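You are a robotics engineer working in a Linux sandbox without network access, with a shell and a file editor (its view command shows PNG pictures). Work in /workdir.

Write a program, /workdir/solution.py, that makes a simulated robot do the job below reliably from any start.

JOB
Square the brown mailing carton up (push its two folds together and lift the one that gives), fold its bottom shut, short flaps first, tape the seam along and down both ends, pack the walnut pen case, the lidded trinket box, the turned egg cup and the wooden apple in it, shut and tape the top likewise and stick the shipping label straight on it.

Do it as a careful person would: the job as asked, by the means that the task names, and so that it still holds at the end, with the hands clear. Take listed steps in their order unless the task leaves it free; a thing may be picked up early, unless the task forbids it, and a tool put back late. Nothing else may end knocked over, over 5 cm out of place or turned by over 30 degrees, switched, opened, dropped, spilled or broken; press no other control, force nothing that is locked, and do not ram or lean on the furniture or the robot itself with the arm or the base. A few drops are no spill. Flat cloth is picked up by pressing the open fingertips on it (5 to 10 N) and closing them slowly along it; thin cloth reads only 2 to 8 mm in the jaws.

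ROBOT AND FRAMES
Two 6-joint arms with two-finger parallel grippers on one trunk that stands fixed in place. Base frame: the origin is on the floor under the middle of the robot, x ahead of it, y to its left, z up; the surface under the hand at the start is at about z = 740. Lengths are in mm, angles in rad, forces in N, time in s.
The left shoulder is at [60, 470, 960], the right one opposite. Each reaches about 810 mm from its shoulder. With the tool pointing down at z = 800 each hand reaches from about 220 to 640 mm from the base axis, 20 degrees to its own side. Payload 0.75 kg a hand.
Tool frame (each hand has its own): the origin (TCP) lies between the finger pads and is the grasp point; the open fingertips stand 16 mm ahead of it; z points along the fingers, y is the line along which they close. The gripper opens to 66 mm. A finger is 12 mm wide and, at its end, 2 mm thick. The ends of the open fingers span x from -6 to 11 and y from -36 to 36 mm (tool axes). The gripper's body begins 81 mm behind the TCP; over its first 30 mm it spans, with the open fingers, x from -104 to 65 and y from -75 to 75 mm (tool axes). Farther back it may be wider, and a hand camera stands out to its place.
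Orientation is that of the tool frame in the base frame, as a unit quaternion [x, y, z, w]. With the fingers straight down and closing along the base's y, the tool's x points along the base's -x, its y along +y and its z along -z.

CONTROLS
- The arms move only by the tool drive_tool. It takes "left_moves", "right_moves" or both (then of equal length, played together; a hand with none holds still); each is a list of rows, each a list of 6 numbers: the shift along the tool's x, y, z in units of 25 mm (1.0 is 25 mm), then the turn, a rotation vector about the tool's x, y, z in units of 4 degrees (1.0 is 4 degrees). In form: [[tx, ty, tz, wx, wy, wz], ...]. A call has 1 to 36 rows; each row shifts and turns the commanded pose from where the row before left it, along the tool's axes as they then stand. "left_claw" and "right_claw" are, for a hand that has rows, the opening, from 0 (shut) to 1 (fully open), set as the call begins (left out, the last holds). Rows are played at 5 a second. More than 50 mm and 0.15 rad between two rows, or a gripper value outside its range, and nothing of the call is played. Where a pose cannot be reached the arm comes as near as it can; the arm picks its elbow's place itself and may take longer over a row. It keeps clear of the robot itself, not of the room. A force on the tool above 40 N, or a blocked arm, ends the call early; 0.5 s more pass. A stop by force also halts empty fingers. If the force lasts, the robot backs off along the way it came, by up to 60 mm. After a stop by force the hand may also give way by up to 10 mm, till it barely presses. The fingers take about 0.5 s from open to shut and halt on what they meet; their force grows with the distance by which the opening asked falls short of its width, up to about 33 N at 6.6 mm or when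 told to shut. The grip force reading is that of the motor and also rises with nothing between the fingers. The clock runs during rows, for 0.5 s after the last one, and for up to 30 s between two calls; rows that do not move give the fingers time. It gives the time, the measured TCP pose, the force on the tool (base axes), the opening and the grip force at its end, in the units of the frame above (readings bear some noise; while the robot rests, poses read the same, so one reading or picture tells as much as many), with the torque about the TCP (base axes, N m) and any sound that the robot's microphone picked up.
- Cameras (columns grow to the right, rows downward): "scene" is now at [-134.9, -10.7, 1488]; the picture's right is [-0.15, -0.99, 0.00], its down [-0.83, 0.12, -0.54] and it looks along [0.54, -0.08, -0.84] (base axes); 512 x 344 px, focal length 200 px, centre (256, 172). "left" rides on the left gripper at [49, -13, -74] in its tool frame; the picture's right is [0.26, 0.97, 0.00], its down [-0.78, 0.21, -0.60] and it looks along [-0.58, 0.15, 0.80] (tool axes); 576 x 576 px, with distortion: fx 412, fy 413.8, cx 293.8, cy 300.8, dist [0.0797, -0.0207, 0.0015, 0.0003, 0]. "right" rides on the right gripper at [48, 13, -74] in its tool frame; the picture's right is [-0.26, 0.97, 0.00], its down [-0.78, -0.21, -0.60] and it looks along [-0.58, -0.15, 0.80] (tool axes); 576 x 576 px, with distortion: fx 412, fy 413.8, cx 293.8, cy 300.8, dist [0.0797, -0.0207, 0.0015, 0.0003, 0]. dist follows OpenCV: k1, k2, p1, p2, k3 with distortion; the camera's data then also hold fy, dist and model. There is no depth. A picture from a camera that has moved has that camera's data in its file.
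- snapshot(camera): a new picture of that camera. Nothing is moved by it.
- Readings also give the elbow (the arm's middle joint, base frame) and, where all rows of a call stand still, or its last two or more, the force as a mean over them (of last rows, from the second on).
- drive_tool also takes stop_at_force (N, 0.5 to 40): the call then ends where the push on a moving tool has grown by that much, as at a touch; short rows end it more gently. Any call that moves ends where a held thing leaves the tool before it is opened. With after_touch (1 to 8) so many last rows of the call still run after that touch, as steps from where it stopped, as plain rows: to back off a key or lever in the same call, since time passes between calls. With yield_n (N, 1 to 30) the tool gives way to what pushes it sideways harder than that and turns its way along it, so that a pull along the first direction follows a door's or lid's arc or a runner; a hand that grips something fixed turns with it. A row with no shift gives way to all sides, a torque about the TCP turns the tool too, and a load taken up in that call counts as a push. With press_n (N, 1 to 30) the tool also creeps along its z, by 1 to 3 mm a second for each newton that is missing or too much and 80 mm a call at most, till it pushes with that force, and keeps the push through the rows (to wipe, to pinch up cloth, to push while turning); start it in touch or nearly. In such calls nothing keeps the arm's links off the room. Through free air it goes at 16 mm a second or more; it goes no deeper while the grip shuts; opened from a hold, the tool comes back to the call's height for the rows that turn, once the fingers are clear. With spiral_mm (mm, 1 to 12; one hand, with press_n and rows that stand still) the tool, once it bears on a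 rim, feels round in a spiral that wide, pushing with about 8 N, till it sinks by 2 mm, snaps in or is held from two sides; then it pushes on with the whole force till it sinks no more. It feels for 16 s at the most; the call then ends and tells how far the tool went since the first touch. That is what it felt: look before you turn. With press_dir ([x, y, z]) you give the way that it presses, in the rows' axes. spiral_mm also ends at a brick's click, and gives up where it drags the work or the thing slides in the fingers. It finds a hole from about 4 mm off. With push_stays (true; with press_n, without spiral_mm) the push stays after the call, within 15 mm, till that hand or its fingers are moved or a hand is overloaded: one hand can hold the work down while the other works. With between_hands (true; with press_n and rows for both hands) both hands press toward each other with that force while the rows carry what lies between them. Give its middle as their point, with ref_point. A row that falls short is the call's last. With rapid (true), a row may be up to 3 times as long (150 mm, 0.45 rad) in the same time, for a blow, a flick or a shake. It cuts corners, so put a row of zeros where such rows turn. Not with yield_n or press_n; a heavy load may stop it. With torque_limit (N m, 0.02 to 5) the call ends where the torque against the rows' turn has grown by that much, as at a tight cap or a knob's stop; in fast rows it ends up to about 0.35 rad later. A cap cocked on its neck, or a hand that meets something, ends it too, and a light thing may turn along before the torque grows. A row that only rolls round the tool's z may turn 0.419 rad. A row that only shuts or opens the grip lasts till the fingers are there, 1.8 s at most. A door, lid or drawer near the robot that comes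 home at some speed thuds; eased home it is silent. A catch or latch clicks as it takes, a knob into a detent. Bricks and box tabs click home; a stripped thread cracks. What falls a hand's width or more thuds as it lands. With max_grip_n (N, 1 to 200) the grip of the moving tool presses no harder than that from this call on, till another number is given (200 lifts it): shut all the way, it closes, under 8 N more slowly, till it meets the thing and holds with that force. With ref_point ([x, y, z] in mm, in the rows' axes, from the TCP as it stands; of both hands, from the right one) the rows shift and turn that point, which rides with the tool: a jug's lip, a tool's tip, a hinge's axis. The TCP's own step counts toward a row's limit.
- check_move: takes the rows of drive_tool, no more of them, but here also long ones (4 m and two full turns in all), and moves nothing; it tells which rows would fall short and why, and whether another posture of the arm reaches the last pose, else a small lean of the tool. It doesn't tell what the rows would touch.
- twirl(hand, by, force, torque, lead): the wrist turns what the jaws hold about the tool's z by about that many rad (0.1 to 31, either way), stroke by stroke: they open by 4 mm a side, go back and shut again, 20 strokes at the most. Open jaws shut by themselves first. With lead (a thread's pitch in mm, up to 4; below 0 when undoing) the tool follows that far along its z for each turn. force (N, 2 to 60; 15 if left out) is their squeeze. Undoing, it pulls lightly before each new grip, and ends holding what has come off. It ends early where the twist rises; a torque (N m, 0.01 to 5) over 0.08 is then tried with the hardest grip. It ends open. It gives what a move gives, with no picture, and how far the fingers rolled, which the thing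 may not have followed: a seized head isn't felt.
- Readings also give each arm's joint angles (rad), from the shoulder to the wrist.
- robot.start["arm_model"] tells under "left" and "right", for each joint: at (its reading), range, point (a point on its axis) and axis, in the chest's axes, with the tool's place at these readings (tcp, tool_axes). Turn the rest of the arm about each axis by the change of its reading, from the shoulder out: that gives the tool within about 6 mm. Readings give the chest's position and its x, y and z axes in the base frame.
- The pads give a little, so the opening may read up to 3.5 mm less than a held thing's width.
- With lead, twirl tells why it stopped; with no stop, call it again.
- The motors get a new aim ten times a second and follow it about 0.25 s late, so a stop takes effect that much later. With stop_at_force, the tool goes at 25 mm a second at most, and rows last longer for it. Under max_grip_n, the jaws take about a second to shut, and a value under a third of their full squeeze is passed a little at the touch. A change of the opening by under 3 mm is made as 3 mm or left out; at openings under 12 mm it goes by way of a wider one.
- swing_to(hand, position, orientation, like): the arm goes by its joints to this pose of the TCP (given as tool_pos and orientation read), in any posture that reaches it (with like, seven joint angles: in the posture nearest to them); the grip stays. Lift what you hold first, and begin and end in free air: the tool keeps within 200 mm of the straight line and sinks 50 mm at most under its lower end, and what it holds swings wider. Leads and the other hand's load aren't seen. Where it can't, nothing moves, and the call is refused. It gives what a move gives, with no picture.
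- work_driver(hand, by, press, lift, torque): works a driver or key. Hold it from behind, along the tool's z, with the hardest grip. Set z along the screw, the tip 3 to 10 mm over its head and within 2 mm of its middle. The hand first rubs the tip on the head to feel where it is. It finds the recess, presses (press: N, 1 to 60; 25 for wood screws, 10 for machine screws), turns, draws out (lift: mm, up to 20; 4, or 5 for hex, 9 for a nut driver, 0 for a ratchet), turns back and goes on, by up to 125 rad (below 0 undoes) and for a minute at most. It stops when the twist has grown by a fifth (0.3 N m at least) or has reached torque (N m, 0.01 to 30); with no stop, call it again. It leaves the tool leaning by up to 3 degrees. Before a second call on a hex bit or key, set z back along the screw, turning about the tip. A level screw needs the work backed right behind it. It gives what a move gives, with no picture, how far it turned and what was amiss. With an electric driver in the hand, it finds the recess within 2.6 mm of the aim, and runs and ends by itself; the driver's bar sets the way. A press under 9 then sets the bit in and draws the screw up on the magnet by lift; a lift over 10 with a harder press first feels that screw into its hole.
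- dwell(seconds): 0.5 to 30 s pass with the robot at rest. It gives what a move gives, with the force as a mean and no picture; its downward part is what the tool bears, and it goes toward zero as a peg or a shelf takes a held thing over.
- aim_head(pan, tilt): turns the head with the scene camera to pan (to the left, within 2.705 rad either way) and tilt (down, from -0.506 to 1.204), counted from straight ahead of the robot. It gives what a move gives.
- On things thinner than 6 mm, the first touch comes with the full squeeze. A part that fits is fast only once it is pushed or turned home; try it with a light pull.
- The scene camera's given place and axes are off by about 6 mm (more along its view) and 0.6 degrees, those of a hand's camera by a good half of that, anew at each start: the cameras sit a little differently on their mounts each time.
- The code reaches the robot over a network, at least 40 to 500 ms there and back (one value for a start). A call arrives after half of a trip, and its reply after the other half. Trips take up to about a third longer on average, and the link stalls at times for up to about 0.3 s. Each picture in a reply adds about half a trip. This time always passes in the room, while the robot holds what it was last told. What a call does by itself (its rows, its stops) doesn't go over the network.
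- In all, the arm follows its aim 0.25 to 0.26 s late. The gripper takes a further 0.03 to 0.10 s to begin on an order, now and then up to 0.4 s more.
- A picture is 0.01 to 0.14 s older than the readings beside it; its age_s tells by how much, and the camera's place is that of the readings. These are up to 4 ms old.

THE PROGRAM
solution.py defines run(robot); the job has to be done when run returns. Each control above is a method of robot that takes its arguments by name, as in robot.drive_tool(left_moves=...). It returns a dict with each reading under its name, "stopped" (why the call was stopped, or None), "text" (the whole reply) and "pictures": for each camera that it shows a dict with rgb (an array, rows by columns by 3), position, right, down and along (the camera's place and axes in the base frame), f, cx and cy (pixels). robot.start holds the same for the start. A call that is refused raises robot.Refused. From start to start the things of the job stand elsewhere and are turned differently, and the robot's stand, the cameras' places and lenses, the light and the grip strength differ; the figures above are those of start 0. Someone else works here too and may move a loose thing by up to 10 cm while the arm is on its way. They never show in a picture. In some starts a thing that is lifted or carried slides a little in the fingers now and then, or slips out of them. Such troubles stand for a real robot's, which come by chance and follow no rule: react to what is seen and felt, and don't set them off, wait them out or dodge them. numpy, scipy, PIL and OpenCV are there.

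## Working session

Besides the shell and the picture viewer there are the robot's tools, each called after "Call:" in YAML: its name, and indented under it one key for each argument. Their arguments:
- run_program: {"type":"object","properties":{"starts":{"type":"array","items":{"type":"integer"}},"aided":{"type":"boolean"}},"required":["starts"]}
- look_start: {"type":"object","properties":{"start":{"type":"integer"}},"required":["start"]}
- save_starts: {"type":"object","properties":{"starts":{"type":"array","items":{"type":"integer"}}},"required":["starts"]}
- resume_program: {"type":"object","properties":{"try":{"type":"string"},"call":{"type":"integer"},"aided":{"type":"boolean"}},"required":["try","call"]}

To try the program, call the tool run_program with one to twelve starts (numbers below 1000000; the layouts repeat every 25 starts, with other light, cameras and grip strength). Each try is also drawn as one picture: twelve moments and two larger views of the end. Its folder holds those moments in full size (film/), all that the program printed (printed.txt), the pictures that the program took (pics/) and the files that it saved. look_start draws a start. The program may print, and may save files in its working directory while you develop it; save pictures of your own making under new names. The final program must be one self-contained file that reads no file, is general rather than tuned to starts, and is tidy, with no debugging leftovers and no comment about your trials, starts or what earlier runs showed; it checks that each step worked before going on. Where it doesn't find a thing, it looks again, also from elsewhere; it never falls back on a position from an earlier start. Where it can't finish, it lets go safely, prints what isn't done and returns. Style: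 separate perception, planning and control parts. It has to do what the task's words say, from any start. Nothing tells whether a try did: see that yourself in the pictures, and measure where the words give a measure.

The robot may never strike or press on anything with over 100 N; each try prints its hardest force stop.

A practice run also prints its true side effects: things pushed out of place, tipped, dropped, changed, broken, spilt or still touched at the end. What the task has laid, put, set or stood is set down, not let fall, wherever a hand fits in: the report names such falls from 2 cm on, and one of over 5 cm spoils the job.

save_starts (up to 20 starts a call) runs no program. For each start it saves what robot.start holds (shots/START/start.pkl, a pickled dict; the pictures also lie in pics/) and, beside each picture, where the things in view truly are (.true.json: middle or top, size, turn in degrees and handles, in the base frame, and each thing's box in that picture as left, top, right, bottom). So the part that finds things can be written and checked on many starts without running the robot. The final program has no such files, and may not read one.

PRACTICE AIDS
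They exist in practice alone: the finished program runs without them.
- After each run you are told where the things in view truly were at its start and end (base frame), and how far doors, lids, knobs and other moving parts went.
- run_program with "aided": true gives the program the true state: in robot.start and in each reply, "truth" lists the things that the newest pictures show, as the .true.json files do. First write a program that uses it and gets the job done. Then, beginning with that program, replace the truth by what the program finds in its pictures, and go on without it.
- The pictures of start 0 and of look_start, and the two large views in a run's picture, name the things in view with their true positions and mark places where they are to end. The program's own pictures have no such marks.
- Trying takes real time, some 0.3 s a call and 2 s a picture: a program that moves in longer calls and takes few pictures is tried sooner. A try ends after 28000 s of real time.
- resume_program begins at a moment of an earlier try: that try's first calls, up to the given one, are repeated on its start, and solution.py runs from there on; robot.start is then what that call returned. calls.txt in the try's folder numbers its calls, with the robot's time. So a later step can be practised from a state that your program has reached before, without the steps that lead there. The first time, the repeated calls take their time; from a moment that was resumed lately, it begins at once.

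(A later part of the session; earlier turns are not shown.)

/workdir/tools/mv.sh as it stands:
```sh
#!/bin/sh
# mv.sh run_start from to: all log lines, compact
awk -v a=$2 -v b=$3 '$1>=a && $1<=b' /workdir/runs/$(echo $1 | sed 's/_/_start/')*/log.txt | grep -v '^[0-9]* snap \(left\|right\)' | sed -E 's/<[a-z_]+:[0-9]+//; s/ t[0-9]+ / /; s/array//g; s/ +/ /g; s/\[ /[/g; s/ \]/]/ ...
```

```bash
cd /workdir && sed -n '1,75p' src/46_planner.py; sed -n '/def holding_shut/,/def viewing/p' src/46_planner.py
```

```text
# ======================================================================================
# Planning: the hands' ways for each part of the job
# ======================================================================================


class Planner:
    """Chooses ways for the two arms among the given blocks. Raises Failed where there is none."""

    def __init__(self, left, right, blocks):
        self.left, self.right, self.blocks = left, right, list(blocks)

    def way(self, what, arms, options, gap, parts=(), carried=(), enough=25.0):
        """The best of options (cost, poses, detail) for one of the arms, clear of parts too."""
        room, options = Room(self.blocks + list(parts)), list(options)
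        ways = [best_way(arm, options, gap, room, carried, enough) for arm in arms]
        if not any(ways):
            raise Failed(f"there is no room or reach to {what}")
        return max(filter(None, ways), key=lambda way: min(way.room, enough) - way.cost)

    def viewing(self, arms, target, distance, directions, parts):
        """A pose from which a hand's camera sees target, in one of the directions from it."""
        ways = []
        for arm in arms:
            options = [(k, [looking(arm, target + distance * unit(direction), target, up, 22 * DEG)], None)
                       for k, direction in enumerate(directions) for up in (Z, X, -X, Y, -Y)
                       if abs(unit(direction) @ up) < 0.95]
            ways.append(best_way(arm, options, FULL_GAP, Room(self.blocks + parts), enough=40))
        if not any(ways):
            raise Failed("there is no place to look from")
        return max(filter(None, ways), key=lambda way: min(way.room, 40) - way.cost)

    # ---- the carton

    def sliding(self, start, goal):
        """The open fingertips on the flat carton, from start to goal: on its middle, or to turn it, on its end."""
        x, across = (215, X) if start.apart(goal)[1] > DEG else (SHORT / 2, Y)
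        spots = [tip_at(np.array([x, 0, 11]), axes(-Z, sign * across)) for sign in SIGNS]
        options = [(0, [(start @ spot).backed(60), start @ spot, goal @ spot], None) for spot in spots]
        return self.way("slide the carton", [self.right, self.left], options, FULL_GAP)

    def squaring(self, place, lean=2):
        """The ways of the hand that stops the left fold and of the one that lifts the right, from lean
        on. They cost the more, the longer the lever is on which the soft first joint has to push."""
        stop = [stop_pose(place, lean, 8, 70), stop_pose(place, lean), stop_pose(place, 90), stop_pose(place, 90).backed(170)]
        first = fold_pose(place, lean).shifted(8 * place.R[:, 0])
        lift = ([first.shifted(70 * Z), first] + [fold_pose(place, each) for each in (25, 50, 78) if each > lean]
                + [fold_pose(place, each, 58) for each in (78, 110, 145)])
        ways = []
        for what, arm, poses, gap in (("stop the left fold", self.left, stop, 0),
                                      ("lift the right fold", self.right, lift, FULL_GAP)):
            lever = abs((poses[1].p - arm.shoulder) @ place.R[:, 1])
            ways.append(self.way(what, [arm], [(0.4 * max(lever - 375, 0), poses, None)], gap))
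        return ways

    def standing_up(self, carton):
        """A pinch of the lying carton's upper wall that stands it at the place of work."""
        goal = carton.placed(WORK).resting()
        path, options = carry_path(carton, goal, [45, 45, 45, 42, 38, 32, 26, 20, 16]), []
        for sign in SIGNS:
            grip = carton.placed(Pose()).hinge(2) @ Pose([0, 0, -3], axes(-Z, sign * X))
            poses = (drawn_back(carton.pose @ grip, ((105, 30), (50, 18)), -carton.pose.R[:, 0])
                     + [pose @ grip for pose in path]
                     + drawn_back(goal.pose @ grip, ((50, 10), (105, 25)), goal.pose.R[:, 0]))
            options.append((0, poses, goal))
        return self.way("stand the carton up", [self.right], options, 56)

    def tipping(self, carton):
        """The two hands' ways that clasp the carton's ends and lay it on its side. Their detail is
        the outward direction of the wall at each pose."""
        path, ways = carry_path(carton, carton.placed(TIPPED).resting(), [22] * 9), []
        for arm, end in ((self.left, -1), (self.right, 1)):
            options = []
            for roll, first, last in itertools.product(range(0, 360, 30), *[(0, -14, 14)] * 2):
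                tilts = np.interp(np.arange(len(path)), [1, len(path) - 2], [first, last]) * DEG
                toward = rx(roll * DEG) @ Y
    def holding_shut(self, carton):
        """The left hand's way down on both long flaps, a finger on each."""
        R = carton.pose.R @ ry(-15 * DEG) @ axes(-Z, -X)
        return self.way("hold the flaps down", [self.left],
                        [(0, [tip_at(carton.pose([-72, 0, LID + z]), R) for z in (68, 39, 27, 14, 0)], None)], FULL_GAP)

    def holding_aside(self, carton):
        """The left hand's way down on its long flap, out of the gun's path."""
        pose = tip_at(carton.pose([-60, 58, LID]), carton.pose.R @ rx(-35 * DEG) @ axes(-Z, -Y), x=-0.8)
        return self.way("hold the carton", [self.left], [(0, [pose.shifted(25 * Z), pose], None)], 40)

    # ---- tape and label

    def taking_gun(self, pose, grip=GUN_GRIP):
        """The way that lifts the gun. Its detail is the gun's pose once the fingers have shut,
        which turns it a little where the wrist can't roll to suit it."""
        options = []
        for swerve, pull, twist in itertools.product((0, 30, 60, 90), (0, 30, 60), (0, 4, -4, 8, -8, 12, -12)):
            held = pose.turned(Z * twist * DEG, pose(grip.p))
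            poses = [(held @ grip).backed(110)] + [each @ grip for each in gun_lift(held, pull, swerve)]
            options.append((0.1 * (pull + swerve) + abs(twist), poses, held))
        return self.way("take the tape gun", [self.right], options, 50, enough=15)

    def taping(self, carton, grip=GUN_GRIP):
        """The gun's way over the carton. Its detail is the handle's rise on the near wall."""
        out = END + ROLLER_RADIUS
        over = [(out + 15, 0, 100), (out, -6, 138), (out, 25, 138), (out, 50, 120), (85, 64, 90), (85, 64, 70), (85, 64, 50),
                (-90, 64, 50)]
        options = [(0.3 * rise, [roller_pose(carton, *stage) @ grip for stage in
                                 over + [(-out, 45, rise), (-out, -4, rise), (-out, -4, 62), (-out - 50, 10, 62)]], rise)
                   for rise in (20, 28, 36)]
        return self.way("tape the seam", [self.right], options, GUN.width, carried=GUN.blocks_at(grip.inverse()))

    def labelling(self, pose, carton):
        """The ways that take the label and bring it down, and that of the hand that presses it.
        Their detail is the label's pose on the carton."""
        plans = []
        for (arm, other), sign, side in itertools.product(((self.left, self.right), (self.right, self.left)),
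                                                          SIGNS, (0, 15, -15, 30, -30, 45, -45, 60, -60)):
            pinch = label_pinch(pose, side, sign)
            takes = [(0.2 * (70 - back), [pinch.backed(back), pinch, pinch.shifted(pose.R @ [-8, 0, 20]),
                                          pinch.shifted(100 * Z).backed(back - 20)], None) for back in (70, 40)]
            take = best_way(arm, takes, 30, Room(self.blocks + carton.blocks()), enough=15)
            for heading, flap in itertools.product((0, np.pi), SIGNS) if take else ():
                goal = carton.pose @ Pose([0, 33 * flap, LID], rz(heading))
                descent = label_descent(goal, side, sign)
                lay = best_way(arm, [(0, [descent[0].shifted(25 * Z)] + descent + [descent[-1].backed(90)], goal)],
                               8, Room(self.blocks))
                presses = [(0, [goal @ tip_at(np.array([x, 0, z]), ry(15 * DEG) @ axes(-Z, turned * X))
                                for x, z in ((38, 30), (38, 0), (-40, 0))], goal) for turned in SIGNS]
                press = best_way(other, presses, 30, Room(self.blocks))
                if lay and press and ball_gap(lay.balls[-2], press.balls[1]) > 5:
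                    ways = take, lay, press
                    merit = sum(min(way.room, 15) - way.cost - 4 * (way.start[4] < 0) for way in ways)
                    plans.append((merit - 0.15 * abs(side) + flap, ways))
        if not plans:
            raise Failed("there is no room or reach to move the label")
        return max(plans, key=lambda plan: plan[0])[1]

    # ---- the items

    def takes(self, thing, pose, room, tilts):
        """(the tool's pose on the item, way) for the ways to take it, cheapest first. A way's detail
        is the item's pose."""
        for (cost, grip), arm in itertools.product(grips(thing, tilts), (self.right, self.left)):
            options = ((cost, [(each @ grip).backed(105), each @ grip, (each @ grip).shifted(45 * Z)], each)
                       for each in alike(pose, thing.symmetry) if arm.may_reach(pose.p))
            take = best_way(arm, options, min(thing.width + 18, FULL_GAP), room, enough=12)
            if take:
                yield grip, take

    def putting(self, arm, thing, grip, goals, parts, rise=20):
        """The way that sets an item, held by grip, at the best of goals (cost, pose), or None."""
        options = ((cost, [(each @ grip).shifted(35 * Z).backed(rise), (each @ grip).shifted(35 * Z),
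                           each @ grip, (each @ grip).backed(rise + 45)], each)
                   for cost, goal in goals if arm.may_reach(goal.p) for each in alike(goal, thing.symmetry))
        return best_way(arm, options, thing.width + 8, Room(self.blocks + parts), enough=12)

    def moving(self, thing, pose, goals, parts, tilts, rise=20):
        """The ways that take an item at pose and set it at the best of goals (cost, pose), or None."""
        best, top = None, -np.inf
        for grip, take in self.takes(thing, pose, Room(self.blocks + parts), tilts) if goals else ():
            if 24 - take.cost - goals[0][0] <= top:
                break
            put = self.putting(take.arm, thing, grip, goals, parts, rise)
            if put and put.start[4] * take.start[4] > 0:
                score = min(take.room, 12) + min(put.room, 12) - take.cost - put.cost
                if score > top:
                    best, top = (take, put), score
        return best

    def raking(self, thing, pose, parts):
        """A list with the way, if there is one, of shut fingers that hook behind one end of a long item
        and swing it nearer. Its detail holds the item's poses on the way."""

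        def remote(pose):    # how far the wrist has to go to grip it
            return min(np.linalg.norm(pose(170 * end * X) - self.right.shoulder) for end in SIGNS)

        room, options = Room(self.blocks + parts), []
        for each, end, angle in itertools.product(alike(pose, np.pi), SIGNS, (55, 40, 25)):
            track = [each.turned(-end * a * DEG * Z, each(-60 * end * X)) for a in np.linspace(0, angle, 5)]
            gain = remote(each) - remote(track[-1])
            if gain > angle and room.clearance(dots(np.concatenate([on(thing.skin) for on in track[1:]]))) > 4:
                for tilt, skew, sign in itertools.product((15, 25, 35, 45, 52), (0, 25, -25), SIGNS):
                    hook = edge_at(np.array([52 * end, 20, 26]), rz(skew * DEG) @ rx(tilt * DEG) @ axes(-Z, sign * Y), 16, -sign)
                    behind = hook.shifted(8 * Y)
                    poses = [(each @ behind).shifted(55 * Z), each @ behind, *[on @ hook for on in track[1:]],
                             (track[-1] @ behind).shifted(55 * Z)]
                    options.append((0.5 * tilt + 0.1 * abs(skew) - 0.1 * gain, poses, track))
        return list(filter(None, [best_way(self.right, options, 0, room, enough=15)]))

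    def packs_from(self, name, pose, rakes=1):
        """Whether an item at pose can be packed once the carton stands open, or at least be moved by the right hand."""
        thing, carton = THINGS[name], open_carton().folded(1.2 * SPREAD)
        parts = carton.blocks()
        return (any(take.arm is self.right and take.room > 8
                    for _, take in self.takes(thing, pose, Room(self.blocks + parts), ALL_GRIPS))
                or bool(self.moving(thing, pose, slot(carton, name), parts, UPRIGHT_GRIPS, 100))
                or any(way.room > 8 and self.packs_from(name, way.detail[-1], 0)
                       for way in (self.raking(thing, pose, parts) if thing.symmetry and rakes else ())))


# ======================================================================================
# Planning: the use of the table
# ======================================================================================


def later_ways(planner):
    """The ways and the carton's blocks for all that is done to it once it stands."""
    open_down, open_up = Carton(WORK).resting(), open_carton()
    tipped = open_down.folded(90).placed(TIPPED).resting()
    ways = [*planner.tipping(open_down.folded(90)), planner.standing_up(tipped.over()),
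            *planner.spreading(open_up), *planner.raising(open_up.folded(SPREAD)),
            *planner.folding_short(open_up), planner.pinching_long(open_up), planner.taping(open_up)]
    under_flaps = block([-END - 15, -SHORT - 15, 0], [END + 15, SHORT + 15, HEIGHT]).placed(WORK)
    return ways, open_down.blocks() + tipped.blocks() + [under_flaps]


def early_ways(planner, places):
    """The same for sliding the flat carton through places, squaring it at the last and standing it up."""
    place = places[-1]
    slid = place @ Pose([-30, 0, 0])
    ways = [*planner.squaring(place), planner.standing_up(lying_carton(slid, SQUARE))]
    cartons = [lying_carton(each, lean * DEG) for each, lean in ((place, 45), (place, 90), (slid, 115), (slid, 145))]
    for start, goal in zip(places, places[1:]):
        ways.append(planner.sliding(start, goal))
        cartons += [lying_carton(start.toward(goal, share), FLAT_LEAN) for share in (0.35, 0.7, 1)]
    return ways, [part for carton in cartons for part in carton.blocks()]


def slidings(start):
    """(cost, places) for the ways to shift and turn the flat carton, cheapest first."""
    plans, askew = [], wrap(-87 * DEG - start.yaw)
    for by in {0.0} | {np.clip(askew, -most * DEG, most * DEG) for most in (10, 20, 40) if abs(askew) > 6 * DEG}:
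        turning = (6 + 0.1 * abs(by) / DEG) * bool(by)
        plans.append((turning, [start] + [swung(start, by)] * bool(by)))
        for x, y in itertools.product(range(378, 427, 12), range(-215, -105, 15)):
            place = on_table(x, y, start.yaw + by)
            cost = turning + 6 + 0.03 * (start.apart(place)[0] + np.hypot(x - 400, y + 165))
            plans += [(cost, [start, *between, place]) for between in ([[swung(start, by)], [swung(place, -by)]] if by else [[]])]
    return sorted(plans, key=lambda plan: plan[0])


def swept_room(ways, blocks):
    """The room that ways and blocks take up as low down as things stand."""
    balls = np.concatenate([each for way in ways for each in way.balls])
    return Room(blocks, balls[balls[:, 2] - balls[:, 3] < TABLE + 90])


def intrudes(room, name, pose, margin=12.0):
    return room.clearance(dots(pose(THINGS[name].skin))) < margin


def plan_workplace(left, right, fixtures, table, things, start):
    """Where the flat carton, now at start, is best squared up: the places that it is to be slid to,
    the room that is needed for the job then, and the things that stand in it."""
    bare = Planner(left, right, fixtures + blocks_of(things, ITEMS))
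    stuck = ["label"] + [name for name in ITEMS
                         if not any(bare.takes(THINGS[name], things[name], Room(bare.blocks), ALL_GRIPS))]
    best, least = None, np.inf
    for fixed, extra in ((stuck + ["tape gun"], 0), (stuck, 30)):
        planner = Planner(left, right, fixtures + blocks_of({name: things[name] for name in fixed}))
        later = None
        for cost, places in slidings(start):
            if extra + cost >= least:
                break
            try:
                ways, blocks = early_ways(planner, places)
                later = later or later_ways(planner)
            except Failed:
                continue
            if not any(intrudes(Room(blocks), name, things[name], 6) for name in fixed):
                room = swept_room(ways + later[0], blocks + later[1])
                loose = [name for name in things if name not in fixed and intrudes(room, name, things[name])]
                cost += (extra + 3 * len(loose) + 2 * max(0, 15 - min(way.room for way in ways))
                         + sum(way.cost for way in ways))
                if cost < least and ("tape gun" not in loose or len(free_spots("tape gun", things["tape gun"], table, [room], 4)) > 3):
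                    best, least = (places[1:], room, loose), cost
    if best is None:
        raise Failed("there is no place to square the carton up")
    return best


def free_spots(name, pose, table, rooms, count):
    """(cost, pose) for the best places on the table, clear of rooms, where a thing that is now at
    pose could stand. Cheap are those that the right arm, which packs, reaches with ease."""
    thing, shoulder, spots = THINGS[name], Arm("right").shoulder, []
    for x, y in itertools.product(range(240, 660, 20), range(-800, 400, 20)):
        outward = np.array([x, y]) - shoulder[:2]
        cost = np.clip(0.08 * (np.linalg.norm(outward) - 520), 0, 12) + 0.006 * np.hypot(x - pose.p[0], y - pose.p[1])
        yaws = {"pen case": np.arctan2(*outward[::-1]) + np.array([0, 0.5, -0.5, SQUARE]),
                "tape gun": pose.yaw + np.array([0, 0.2, -0.2] if outward[1] < 150 else [])}
        spots += [(cost + k, on_table(x, y, yaw)) for k, yaw in enumerate(yaws.get(name, [pose.yaw]))]
    rim = cv2.convexHull(np.float32(thing.skin[thing.skin[:, 2] < 1, :2]))[:, 0]
    free = ((cost, spot) for cost, spot in sorted(spots, key=lambda each: each[0])
            if all(cv2.pointPolygonTest(table, tuple(spot([*xy, 0])[:2]), True) > 4 for xy in rim)
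            and not any(intrudes(room, name, spot, 22) for room in rooms))
    return list(itertools.islice(free, count))
```

```bash
cd /workdir && cat src/42_routes.py
```

```text
# ======================================================================================
# Planning: keeping clear
# ======================================================================================

# Balls (x, y, z, radius) that cover a finger, counted from its inner face, and the gripper's body.
FINGER_BALLS = np.array([[3.8, 2, 11, 5], [4, 4, 2, 9], [4, 7, -12, 13], [-7, 12, -28, 13],
                         [11, 12, -28, 13], [-15, 16, -45, 15], [15, 16, -45, 15],
                         [-8, 16, -68, 16], [8, 16, -68, 16]])
BODY_BALLS = np.array([[x, y, -92, 18] for x in (-20, 12) for y in (-62, -31, 0, 31, 62)]
                      + [[x, y, -122, 25] for x in (-81, -53) for y in (-10, 10)]
                      + [[54, -10, -86, 19], [54, 10, -86, 19], [-10, 0, -122, 33],
                         [0, 0, -165, 38], [0, 0, -200, 40]])
FINGERS = 2 * len(FINGER_BALLS)


def balls_in(part):
    """Balls that cover a block."""
    radius = max(part.size.min() * 0.62, 14.0)
    counts = np.ceil(part.size / (1.62 * radius)).astype(int)
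    grid = itertools.product(*[((np.arange(n) + 0.5) / n - 0.5) * s for n, s in zip(counts, part.size)])
    centres = part.pose(list(grid))
    return np.column_stack([centres, np.full(len(centres), radius)])


def hand_balls(gap, carried=()):
    """The gripper, and the blocks that it carries, as balls in the tool's frame."""
    finger = FINGER_BALLS + [0, gap / 2, 0, 0]
    return np.concatenate([finger, finger * [1, -1, 1, 1], BODY_BALLS, *map(balls_in, carried)])


def arm_balls(arm, q, balls):
    """The hand's balls and the links' in the room."""
    tool, points, _ = arm.chain(q)
    links = np.r_[np.linspace(points[0], points[2], 6)[3:], np.linspace(points[2], points[3], 8)[1:-1]]
    return np.r_[np.column_stack([tool(balls[:, :3]), balls[:, 3]]),
                 np.column_stack([links, np.full(len(links), 34.0)])]


def dots(places):
    """Places as balls without a radius."""
    return np.pad(places, ((0, 0), (0, 1)))


def ball_gap(some, others):
    return np.min(cdist(some[:, :3], others[:, :3]) - some[:, 3:] - others[:, 3])


class Room:
    """What has to be kept clear of: blocks, and the balls of an arm."""

    def __init__(self, blocks, other=None):
        self.centres = np.array([part.pose.p for part in blocks])
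        self.turns = np.array([part.pose.R for part in blocks])
        self.halves = np.array([part.size / 2 for part in blocks])
        self.rounding = np.array([[part.rounding] for part in blocks])
        self.other = other

    def clearance(self, balls):
        local = (balls[None, :, :3] - self.centres[:, None]) @ self.turns
        beyond = np.abs(local) - self.halves[:, None]
        x, y, z = beyond[..., 0] + self.rounding, beyond[..., 1] + self.rounding, beyond[..., 2]
        side = np.hypot(np.maximum(x, 0), np.maximum(y, 0)) + np.minimum(np.maximum(x, y), 0) - self.rounding
        distance = np.hypot(np.maximum(side, 0), np.maximum(z, 0)) + np.minimum(np.maximum(side, z), 0)
        least = np.min(distance - balls[:, 3])
        if self.other is not None:
            least = min(least, ball_gap(balls, self.other) - 10)
        return least


def plan_route(arm, balls, start, goal, room, held=None, margin=22.0):
    """Sets of joint angles from start to goal between which the arm keeps clear. What it holds (name,
    pose on the tool) is kept upright; the gun on edge, as it would twist in the fingers if flat."""
    reach = np.array([600, 600, 450, 250, 250, 150.0])

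    def clearance(q):
        leeway = 0.0
        if held:
            upright = arm.tool(q).R[2] @ held[1].R[:, 2]
            leeway = 0.55 - abs(upright) if held[0] == "tape gun" else upright - np.cos(35 * DEG)
        return min(room.clearance(arm_balls(arm, q, balls)), margin + 150 * leeway)

    def length(corners):
        return sum(np.linalg.norm((b - a) * reach) for a, b in zip(corners, corners[1:]))

    ends = [(q, clearance(q) - 2) for q in (start, goal)]

    def free(a, b):
        count = int(length([a, b]) / 14) + 2
        for k in sorted(range(1, count + 1), key=lambda k: (k < count, -(k & -k))):
            q = a + (b - a) * k / count
            if clearance(q) < min(margin, *[room + 0.1 * length([q, end]) for end, room in ends]):
                return False
        return True

    def ways_out(q):
        tool = arm.tool(q)
        for back, up in ((0, 0), (50, 0), (0, 70), (60, 60), (0, 150), (120, 0), (50, 170), (30, 260)):
            out = arm.joints(tool.backed(back).shifted(Z * up), q)
            if back + up == 0:
                yield [q]
            elif arm.spare(out) > 0 and out[4] * np.sign(q[4]) > 0.2 and free(q, out):
                yield [q, out]

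    def shortened(corners):
        kept = [0]
        while kept[-1] < len(corners) - 1:
            kept.append(next(k for k in range(len(corners) - 1, 0, -1)
                             if k == kept[-1] + 1 or free(corners[kept[-1]], corners[k])))
        return [corners[k] for k in kept]

    if free(start, goal):
        return [start, goal]
    trees = [list(ways_out(start)), list(ways_out(goal))]
    for first, last in sorted(itertools.product(*trees), key=lambda pair: length(pair[0] + pair[1][::-1])):
        if free(first[-1], last[-1]):
            return first + last[::-1]

    # Trees of ways grow from both ends, toward postures chosen by chance, till they meet.
    rng, found = np.random.default_rng(0), []
    for attempt in range(4000):
        tree, opposite = trees if attempt % 2 else trees[::-1]
        spread = np.array([0.5, 0.5, 0.5, 0.9, 0.7, 1.0]) * min(0.5 + attempt / 800, 1.5)
        target = start + (goal - start) * rng.uniform() + spread * rng.normal(size=6) - [0, 0.3, 0, 0, 0, 0]
        branch = min(tree, key=lambda way: length([way[-1], target]))
        q = branch[-1] + (target - branch[-1]) * min(1, rng.uniform(60, 400) / length([branch[-1], target]))
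        if arm.spare(q) > 0.02 and abs(q[4]) > 0.25 and free(branch[-1], q):
            tree.append(branch + [q])
            mate = min(opposite, key=lambda way: length([way[-1], q]))
            if free(q, mate[-1]):
                found.append(shortened((tree[-1] + mate[::-1])[::1 if attempt % 2 else -1]))
        if len(found) >= 5 or found and attempt > 600:
            return min(found, key=length)
    raise Failed(f"the {arm.name} arm finds no clear way to {np.round(arm.tool(goal).p)}")


class Way:
    """Poses that an arm's tool is to pass with the fingers gap apart. start holds the joint
    angles for the first one. room is the least distance (mm) on the way from an obstacle, from
    the end of the arm's reach, or between the gripper's body and the table."""

    def __init__(self, arm, poses, gap, balls, room, cost=0.0, detail=None):
        self.arm, self.poses, self.gap, self.cost, self.detail = arm, poses, gap, cost, detail
        self.start, self.room, self.balls, chosen = None, -1000.0, [], None
        first = arm.joints(poses[0])
        for penalty in () if first is None else (0, 12):
            path = [other_wrist(first) if penalty else first]
            while len(path) < len(poses) and path[-1] is not None:
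                path.append(arm.joints(poses[len(path)], path[-1]))
            if path[-1] is None:
                return
            if len(path) < 2 or np.abs(np.diff(path, axis=0)).max() < 1.3:
                spare = min(200 * min(min(arm.spare(q), abs(q[4]) - 0.15) for q in path), 60)
                if min(spare, 25) - penalty > min(self.room, 25):
                    chosen, self.start, self.room = path, path[0], spare
            if self.room > 13:
                break
        if self.room > 0:
            self.balls = [arm_balls(arm, q, balls) for q in chosen]
            body = np.concatenate([each[FINGERS:FINGERS + len(BODY_BALLS)] for each in self.balls])
            self.room = min(self.room, room.clearance(np.concatenate(self.balls)),
                            np.min(body[:, 2] - body[:, 3]) - TABLE)

    def __getitem__(self, index):
        return self.poses[index]


def best_way(arm, options, gap, room, carried=(), enough=25.0):
    """Of options (cost, poses, detail), the way with the most room for its cost, or None."""
    best, top, balls = None, -np.inf, hand_balls(gap, carried)
    for cost, poses, detail in options:
        if enough - cost > top:
            way = Way(arm, poses, gap, balls, room, cost, detail)
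            if way.room > 0 and min(way.room, enough) - cost > top:
                best, top = way, min(way.room, enough) - cost
    return best
```

```bash
cd /workdir && W=230 tools/mv.sh 066_2 478 504 | sed 's/ gap 0//g; s/trace:1869//' | cut -c1-200 | awk 'NR<6 || NR%2==0 || /TEXT|WAY/'; echo; W=230 tools/mv.sh 066_11 62 72; grep -h 'out of reach' -r runs/066_start{2,11}/log.txt | head -3; sed -n '/def spreading/,/def folding_short/p' src/46_planner.py
```

```text
478 TRACK spread_flaps:2476 [366 -73 792] yaw -48 lean 90 [2 0 3 0] err [0 1 0] spread 0 yaw 0 1s
478 WAY spread the flaps room 25 cost 0 left
478 WAY spread the flaps room 13 cost 0 right
479 begin:1961| l [365 -13 943] lag [1 -0 10] F [-5 5 -1]
480 begin:1961| r [305 -68 947] lag [0 1 6] F [1 2 2]
481 spread_flaps:2477| l [363 -11 898] lag [2 -1 9] F [1 -2 1]| r [305 -69 903] lag [0 2 5] F [0 0 1]
483 settle:1884| l [366 -12 908] lag [-0 -0 -0] F [0 0 -3]| r [304 -67 908] lag [1 0 0] F [2 3 -1]
485 settle:1884| r [305 -66 910] lag [0 -0 -2] F [0 2 -2]
487 | l [379 -1 912] lag [0 0 -0] F [0 -1 -2] push [-0 -0 -1]| r [292 -78 909] lag [-0 0 2] F [2 3 0] push [0 0 0]
489 | l [387 6 914] lag [5 3 -3] F [-2 0 10] push [0 0 -3]| r [280 -89 912] lag [-1 -0 -1] F [4 6 1] push [-0 -0 1]
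491 | l [412 28 901] lag [-6 -6 5] F [-6 5 6] push [2 0 -7]| r [267 -101 908] lag [-0 -0 -2] F [5 5 3] push [-2 -2 -0]
493 | l [419 32 895] lag [-2 -0 1] F [-4 3 5] push [1 -0 -5]| r [253 -112 899] lag [1 1 -1] F [3 1 5] push [-2 -1 -4]
495 | l [425 38 882] lag [1 1 1] F [-4 1 5] push [-0 0 -3]| r [244 -120 881] lag [1 1 2] F [2 2 6] push [-1 0 -5]
497 | l [437 49 870] lag [-2 -2 0] F [-2 0 5] push [1 1 -1]| r [236 -126 868] lag [1 -0 1] F [2 1 5] push [-0 0 -4]
499 | l [438 51 852] lag [-0 -1 1] F [0 -1 5] push [0 0 0]| r [234 -128 854] lag [0 -0 -0] F [2 2 5] push [0 0 -2]
501 | l [437 49 835] lag [-2 -1 0] F [0 0 5] push [1 -0 3]| r [235 -130 835] lag [2 2 0] F [-1 -2 4] push [0 0 -2]
502 TEXT right hand out of reach, approached as far as the arm can: row 1 (row 1: the arm would meet the robot's body; short by 5 mm and 0 rad)
504 | l [435 47 829] lag [0 0 1] F [0 0 4]| r [235 -130 835] lag [-0 0 0] F [0 0 4]
504 at attempt:2769 > <lambda>:2713 > spread_flaps:2479 >  > follow:1804

62 begin:1961| r [277 -516 824] lag [-1 -3 -0] F [2 -1 -2] gap 50
63 put_down:2153| r [276 -516 805] lag [-0 -3 -1] F [0 -1 1] gap 50
64 settle:1884| r [278 -518 804] lag [-2 -1 -0] F [-3 1 1] gap 50
65 settle:1884| r [274 -519 802] lag [2 -1 1] F [1 0 0] gap 50
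66 settle:1884| r [277 -521 805] lag [-1 1 -1] F [-1 0 -3] gap 50
67 settle:1884| r [275 -519 803] lag [0 -0 0] F [1 -1 1] gap 50
68 TEXT right hand out of reach, approached as far as the arm can: row 6 (row 6: the arm would meet the robot's body; short by 3 mm and 0 rad)
69 put_down:2155| r [275 -518 772] lag [0 -0 0] F [-1 -1 1] gap 50
69 PRINT Trouble with the step 'make room': a move fell short.
69 at attempt:2769 > make_room:2736 > clear:2273 > <genexpr>:2273 > put_aside:2255 > <genexpr>:2255 > move_item:2147 > put_down:2155 > move:1840 > follow:1804
69 PRINT failed at call 69
70 release:2212| r [274 -518 772] lag [1 -0 0] F [-1 1 0] gap 50
70 WAY take the tape gun room 15 cost 12 right
71 begin:1961| r [275 -519 822] lag [0 -1 1] F [0 0 -3] gap 50
72 put_down:2153| r [272 -519 801] lag [4 -0 2] F [0 0 1] gap 50
502 TEXT right hand out of reach, approached as far as the arm can: row 1 (row 1: the arm would meet the robot's body; short by 5.0 mm and 0.0 rad)
532 TEXT right hand out of reach, approached as far as the arm can: row 1 (row 1: the arm would meet the robot's body; short by 5.0 mm and 0.0 rad)
68 TEXT right hand out of reach, approached as far as the arm can: row 6 (row 6: the arm would meet the robot's body; short by 3.0 mm and 0.0 rad)
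    def spreading(self, carton):
        """The ways that push both long flaps out from inside."""
        ways = []
        for arm, k, along in ((self.left, 2, 45), (self.right, 0, -45)):
            options = []
            for most in (42, 35, 28):
                poses = [flap_spread(carton, k, angle, along, most)
                         for angle in np.linspace(carton.flaps[0, k] / DEG + 14, -122, 10)]
                options.append((42 - most, [poses[0].shifted(45 * Z)] + poses, None))
            ways.append(self.way("spread the flaps", [arm], options, 0, carton.blocks(without=[k])))
        return ways

    def raising(self, carton):
        """The pinches that bring the spread long flaps upright again."""
        ways = []
        for arm, k in ((self.left, 2), (self.right, 0)):
            options = []
            for sign, side in itertools.product(SIGNS, (30, 15, 45)):
                poses = [flap_pinch(carton, k, angle, (50, FLAP - 24), side, sign)
                         for angle in np.linspace(carton.flaps[0, k] / DEG, 10, 9)]
                options.append((0.3 * abs(side - 30), [poses[0].backed(50)] + poses, None))
            ways.append(self.way("raise the flaps", [arm], options, 26, carton.blocks(without=[k])))
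        return ways

    def folding_short(self, carton):
```

```bash
cd /workdir && wc -l src/*.py
```

```text
   117 src/10_geometry.py
   110 src/20_arm.py
   169 src/25_things.py
   209 src/30_camera.py
   116 src/32_calibration.py
   173 src/34_finding.py
    94 src/40_paths.py
   175 src/42_routes.py
   145 src/44_poses.py
   366 src/46_planner.py
   246 src/50_control.py
   181 src/60_cell.py
   219 src/62_handling.py
   240 src/64_carton.py
   133 src/66_taping.py
    98 src/70_job.py
  2791 total
```

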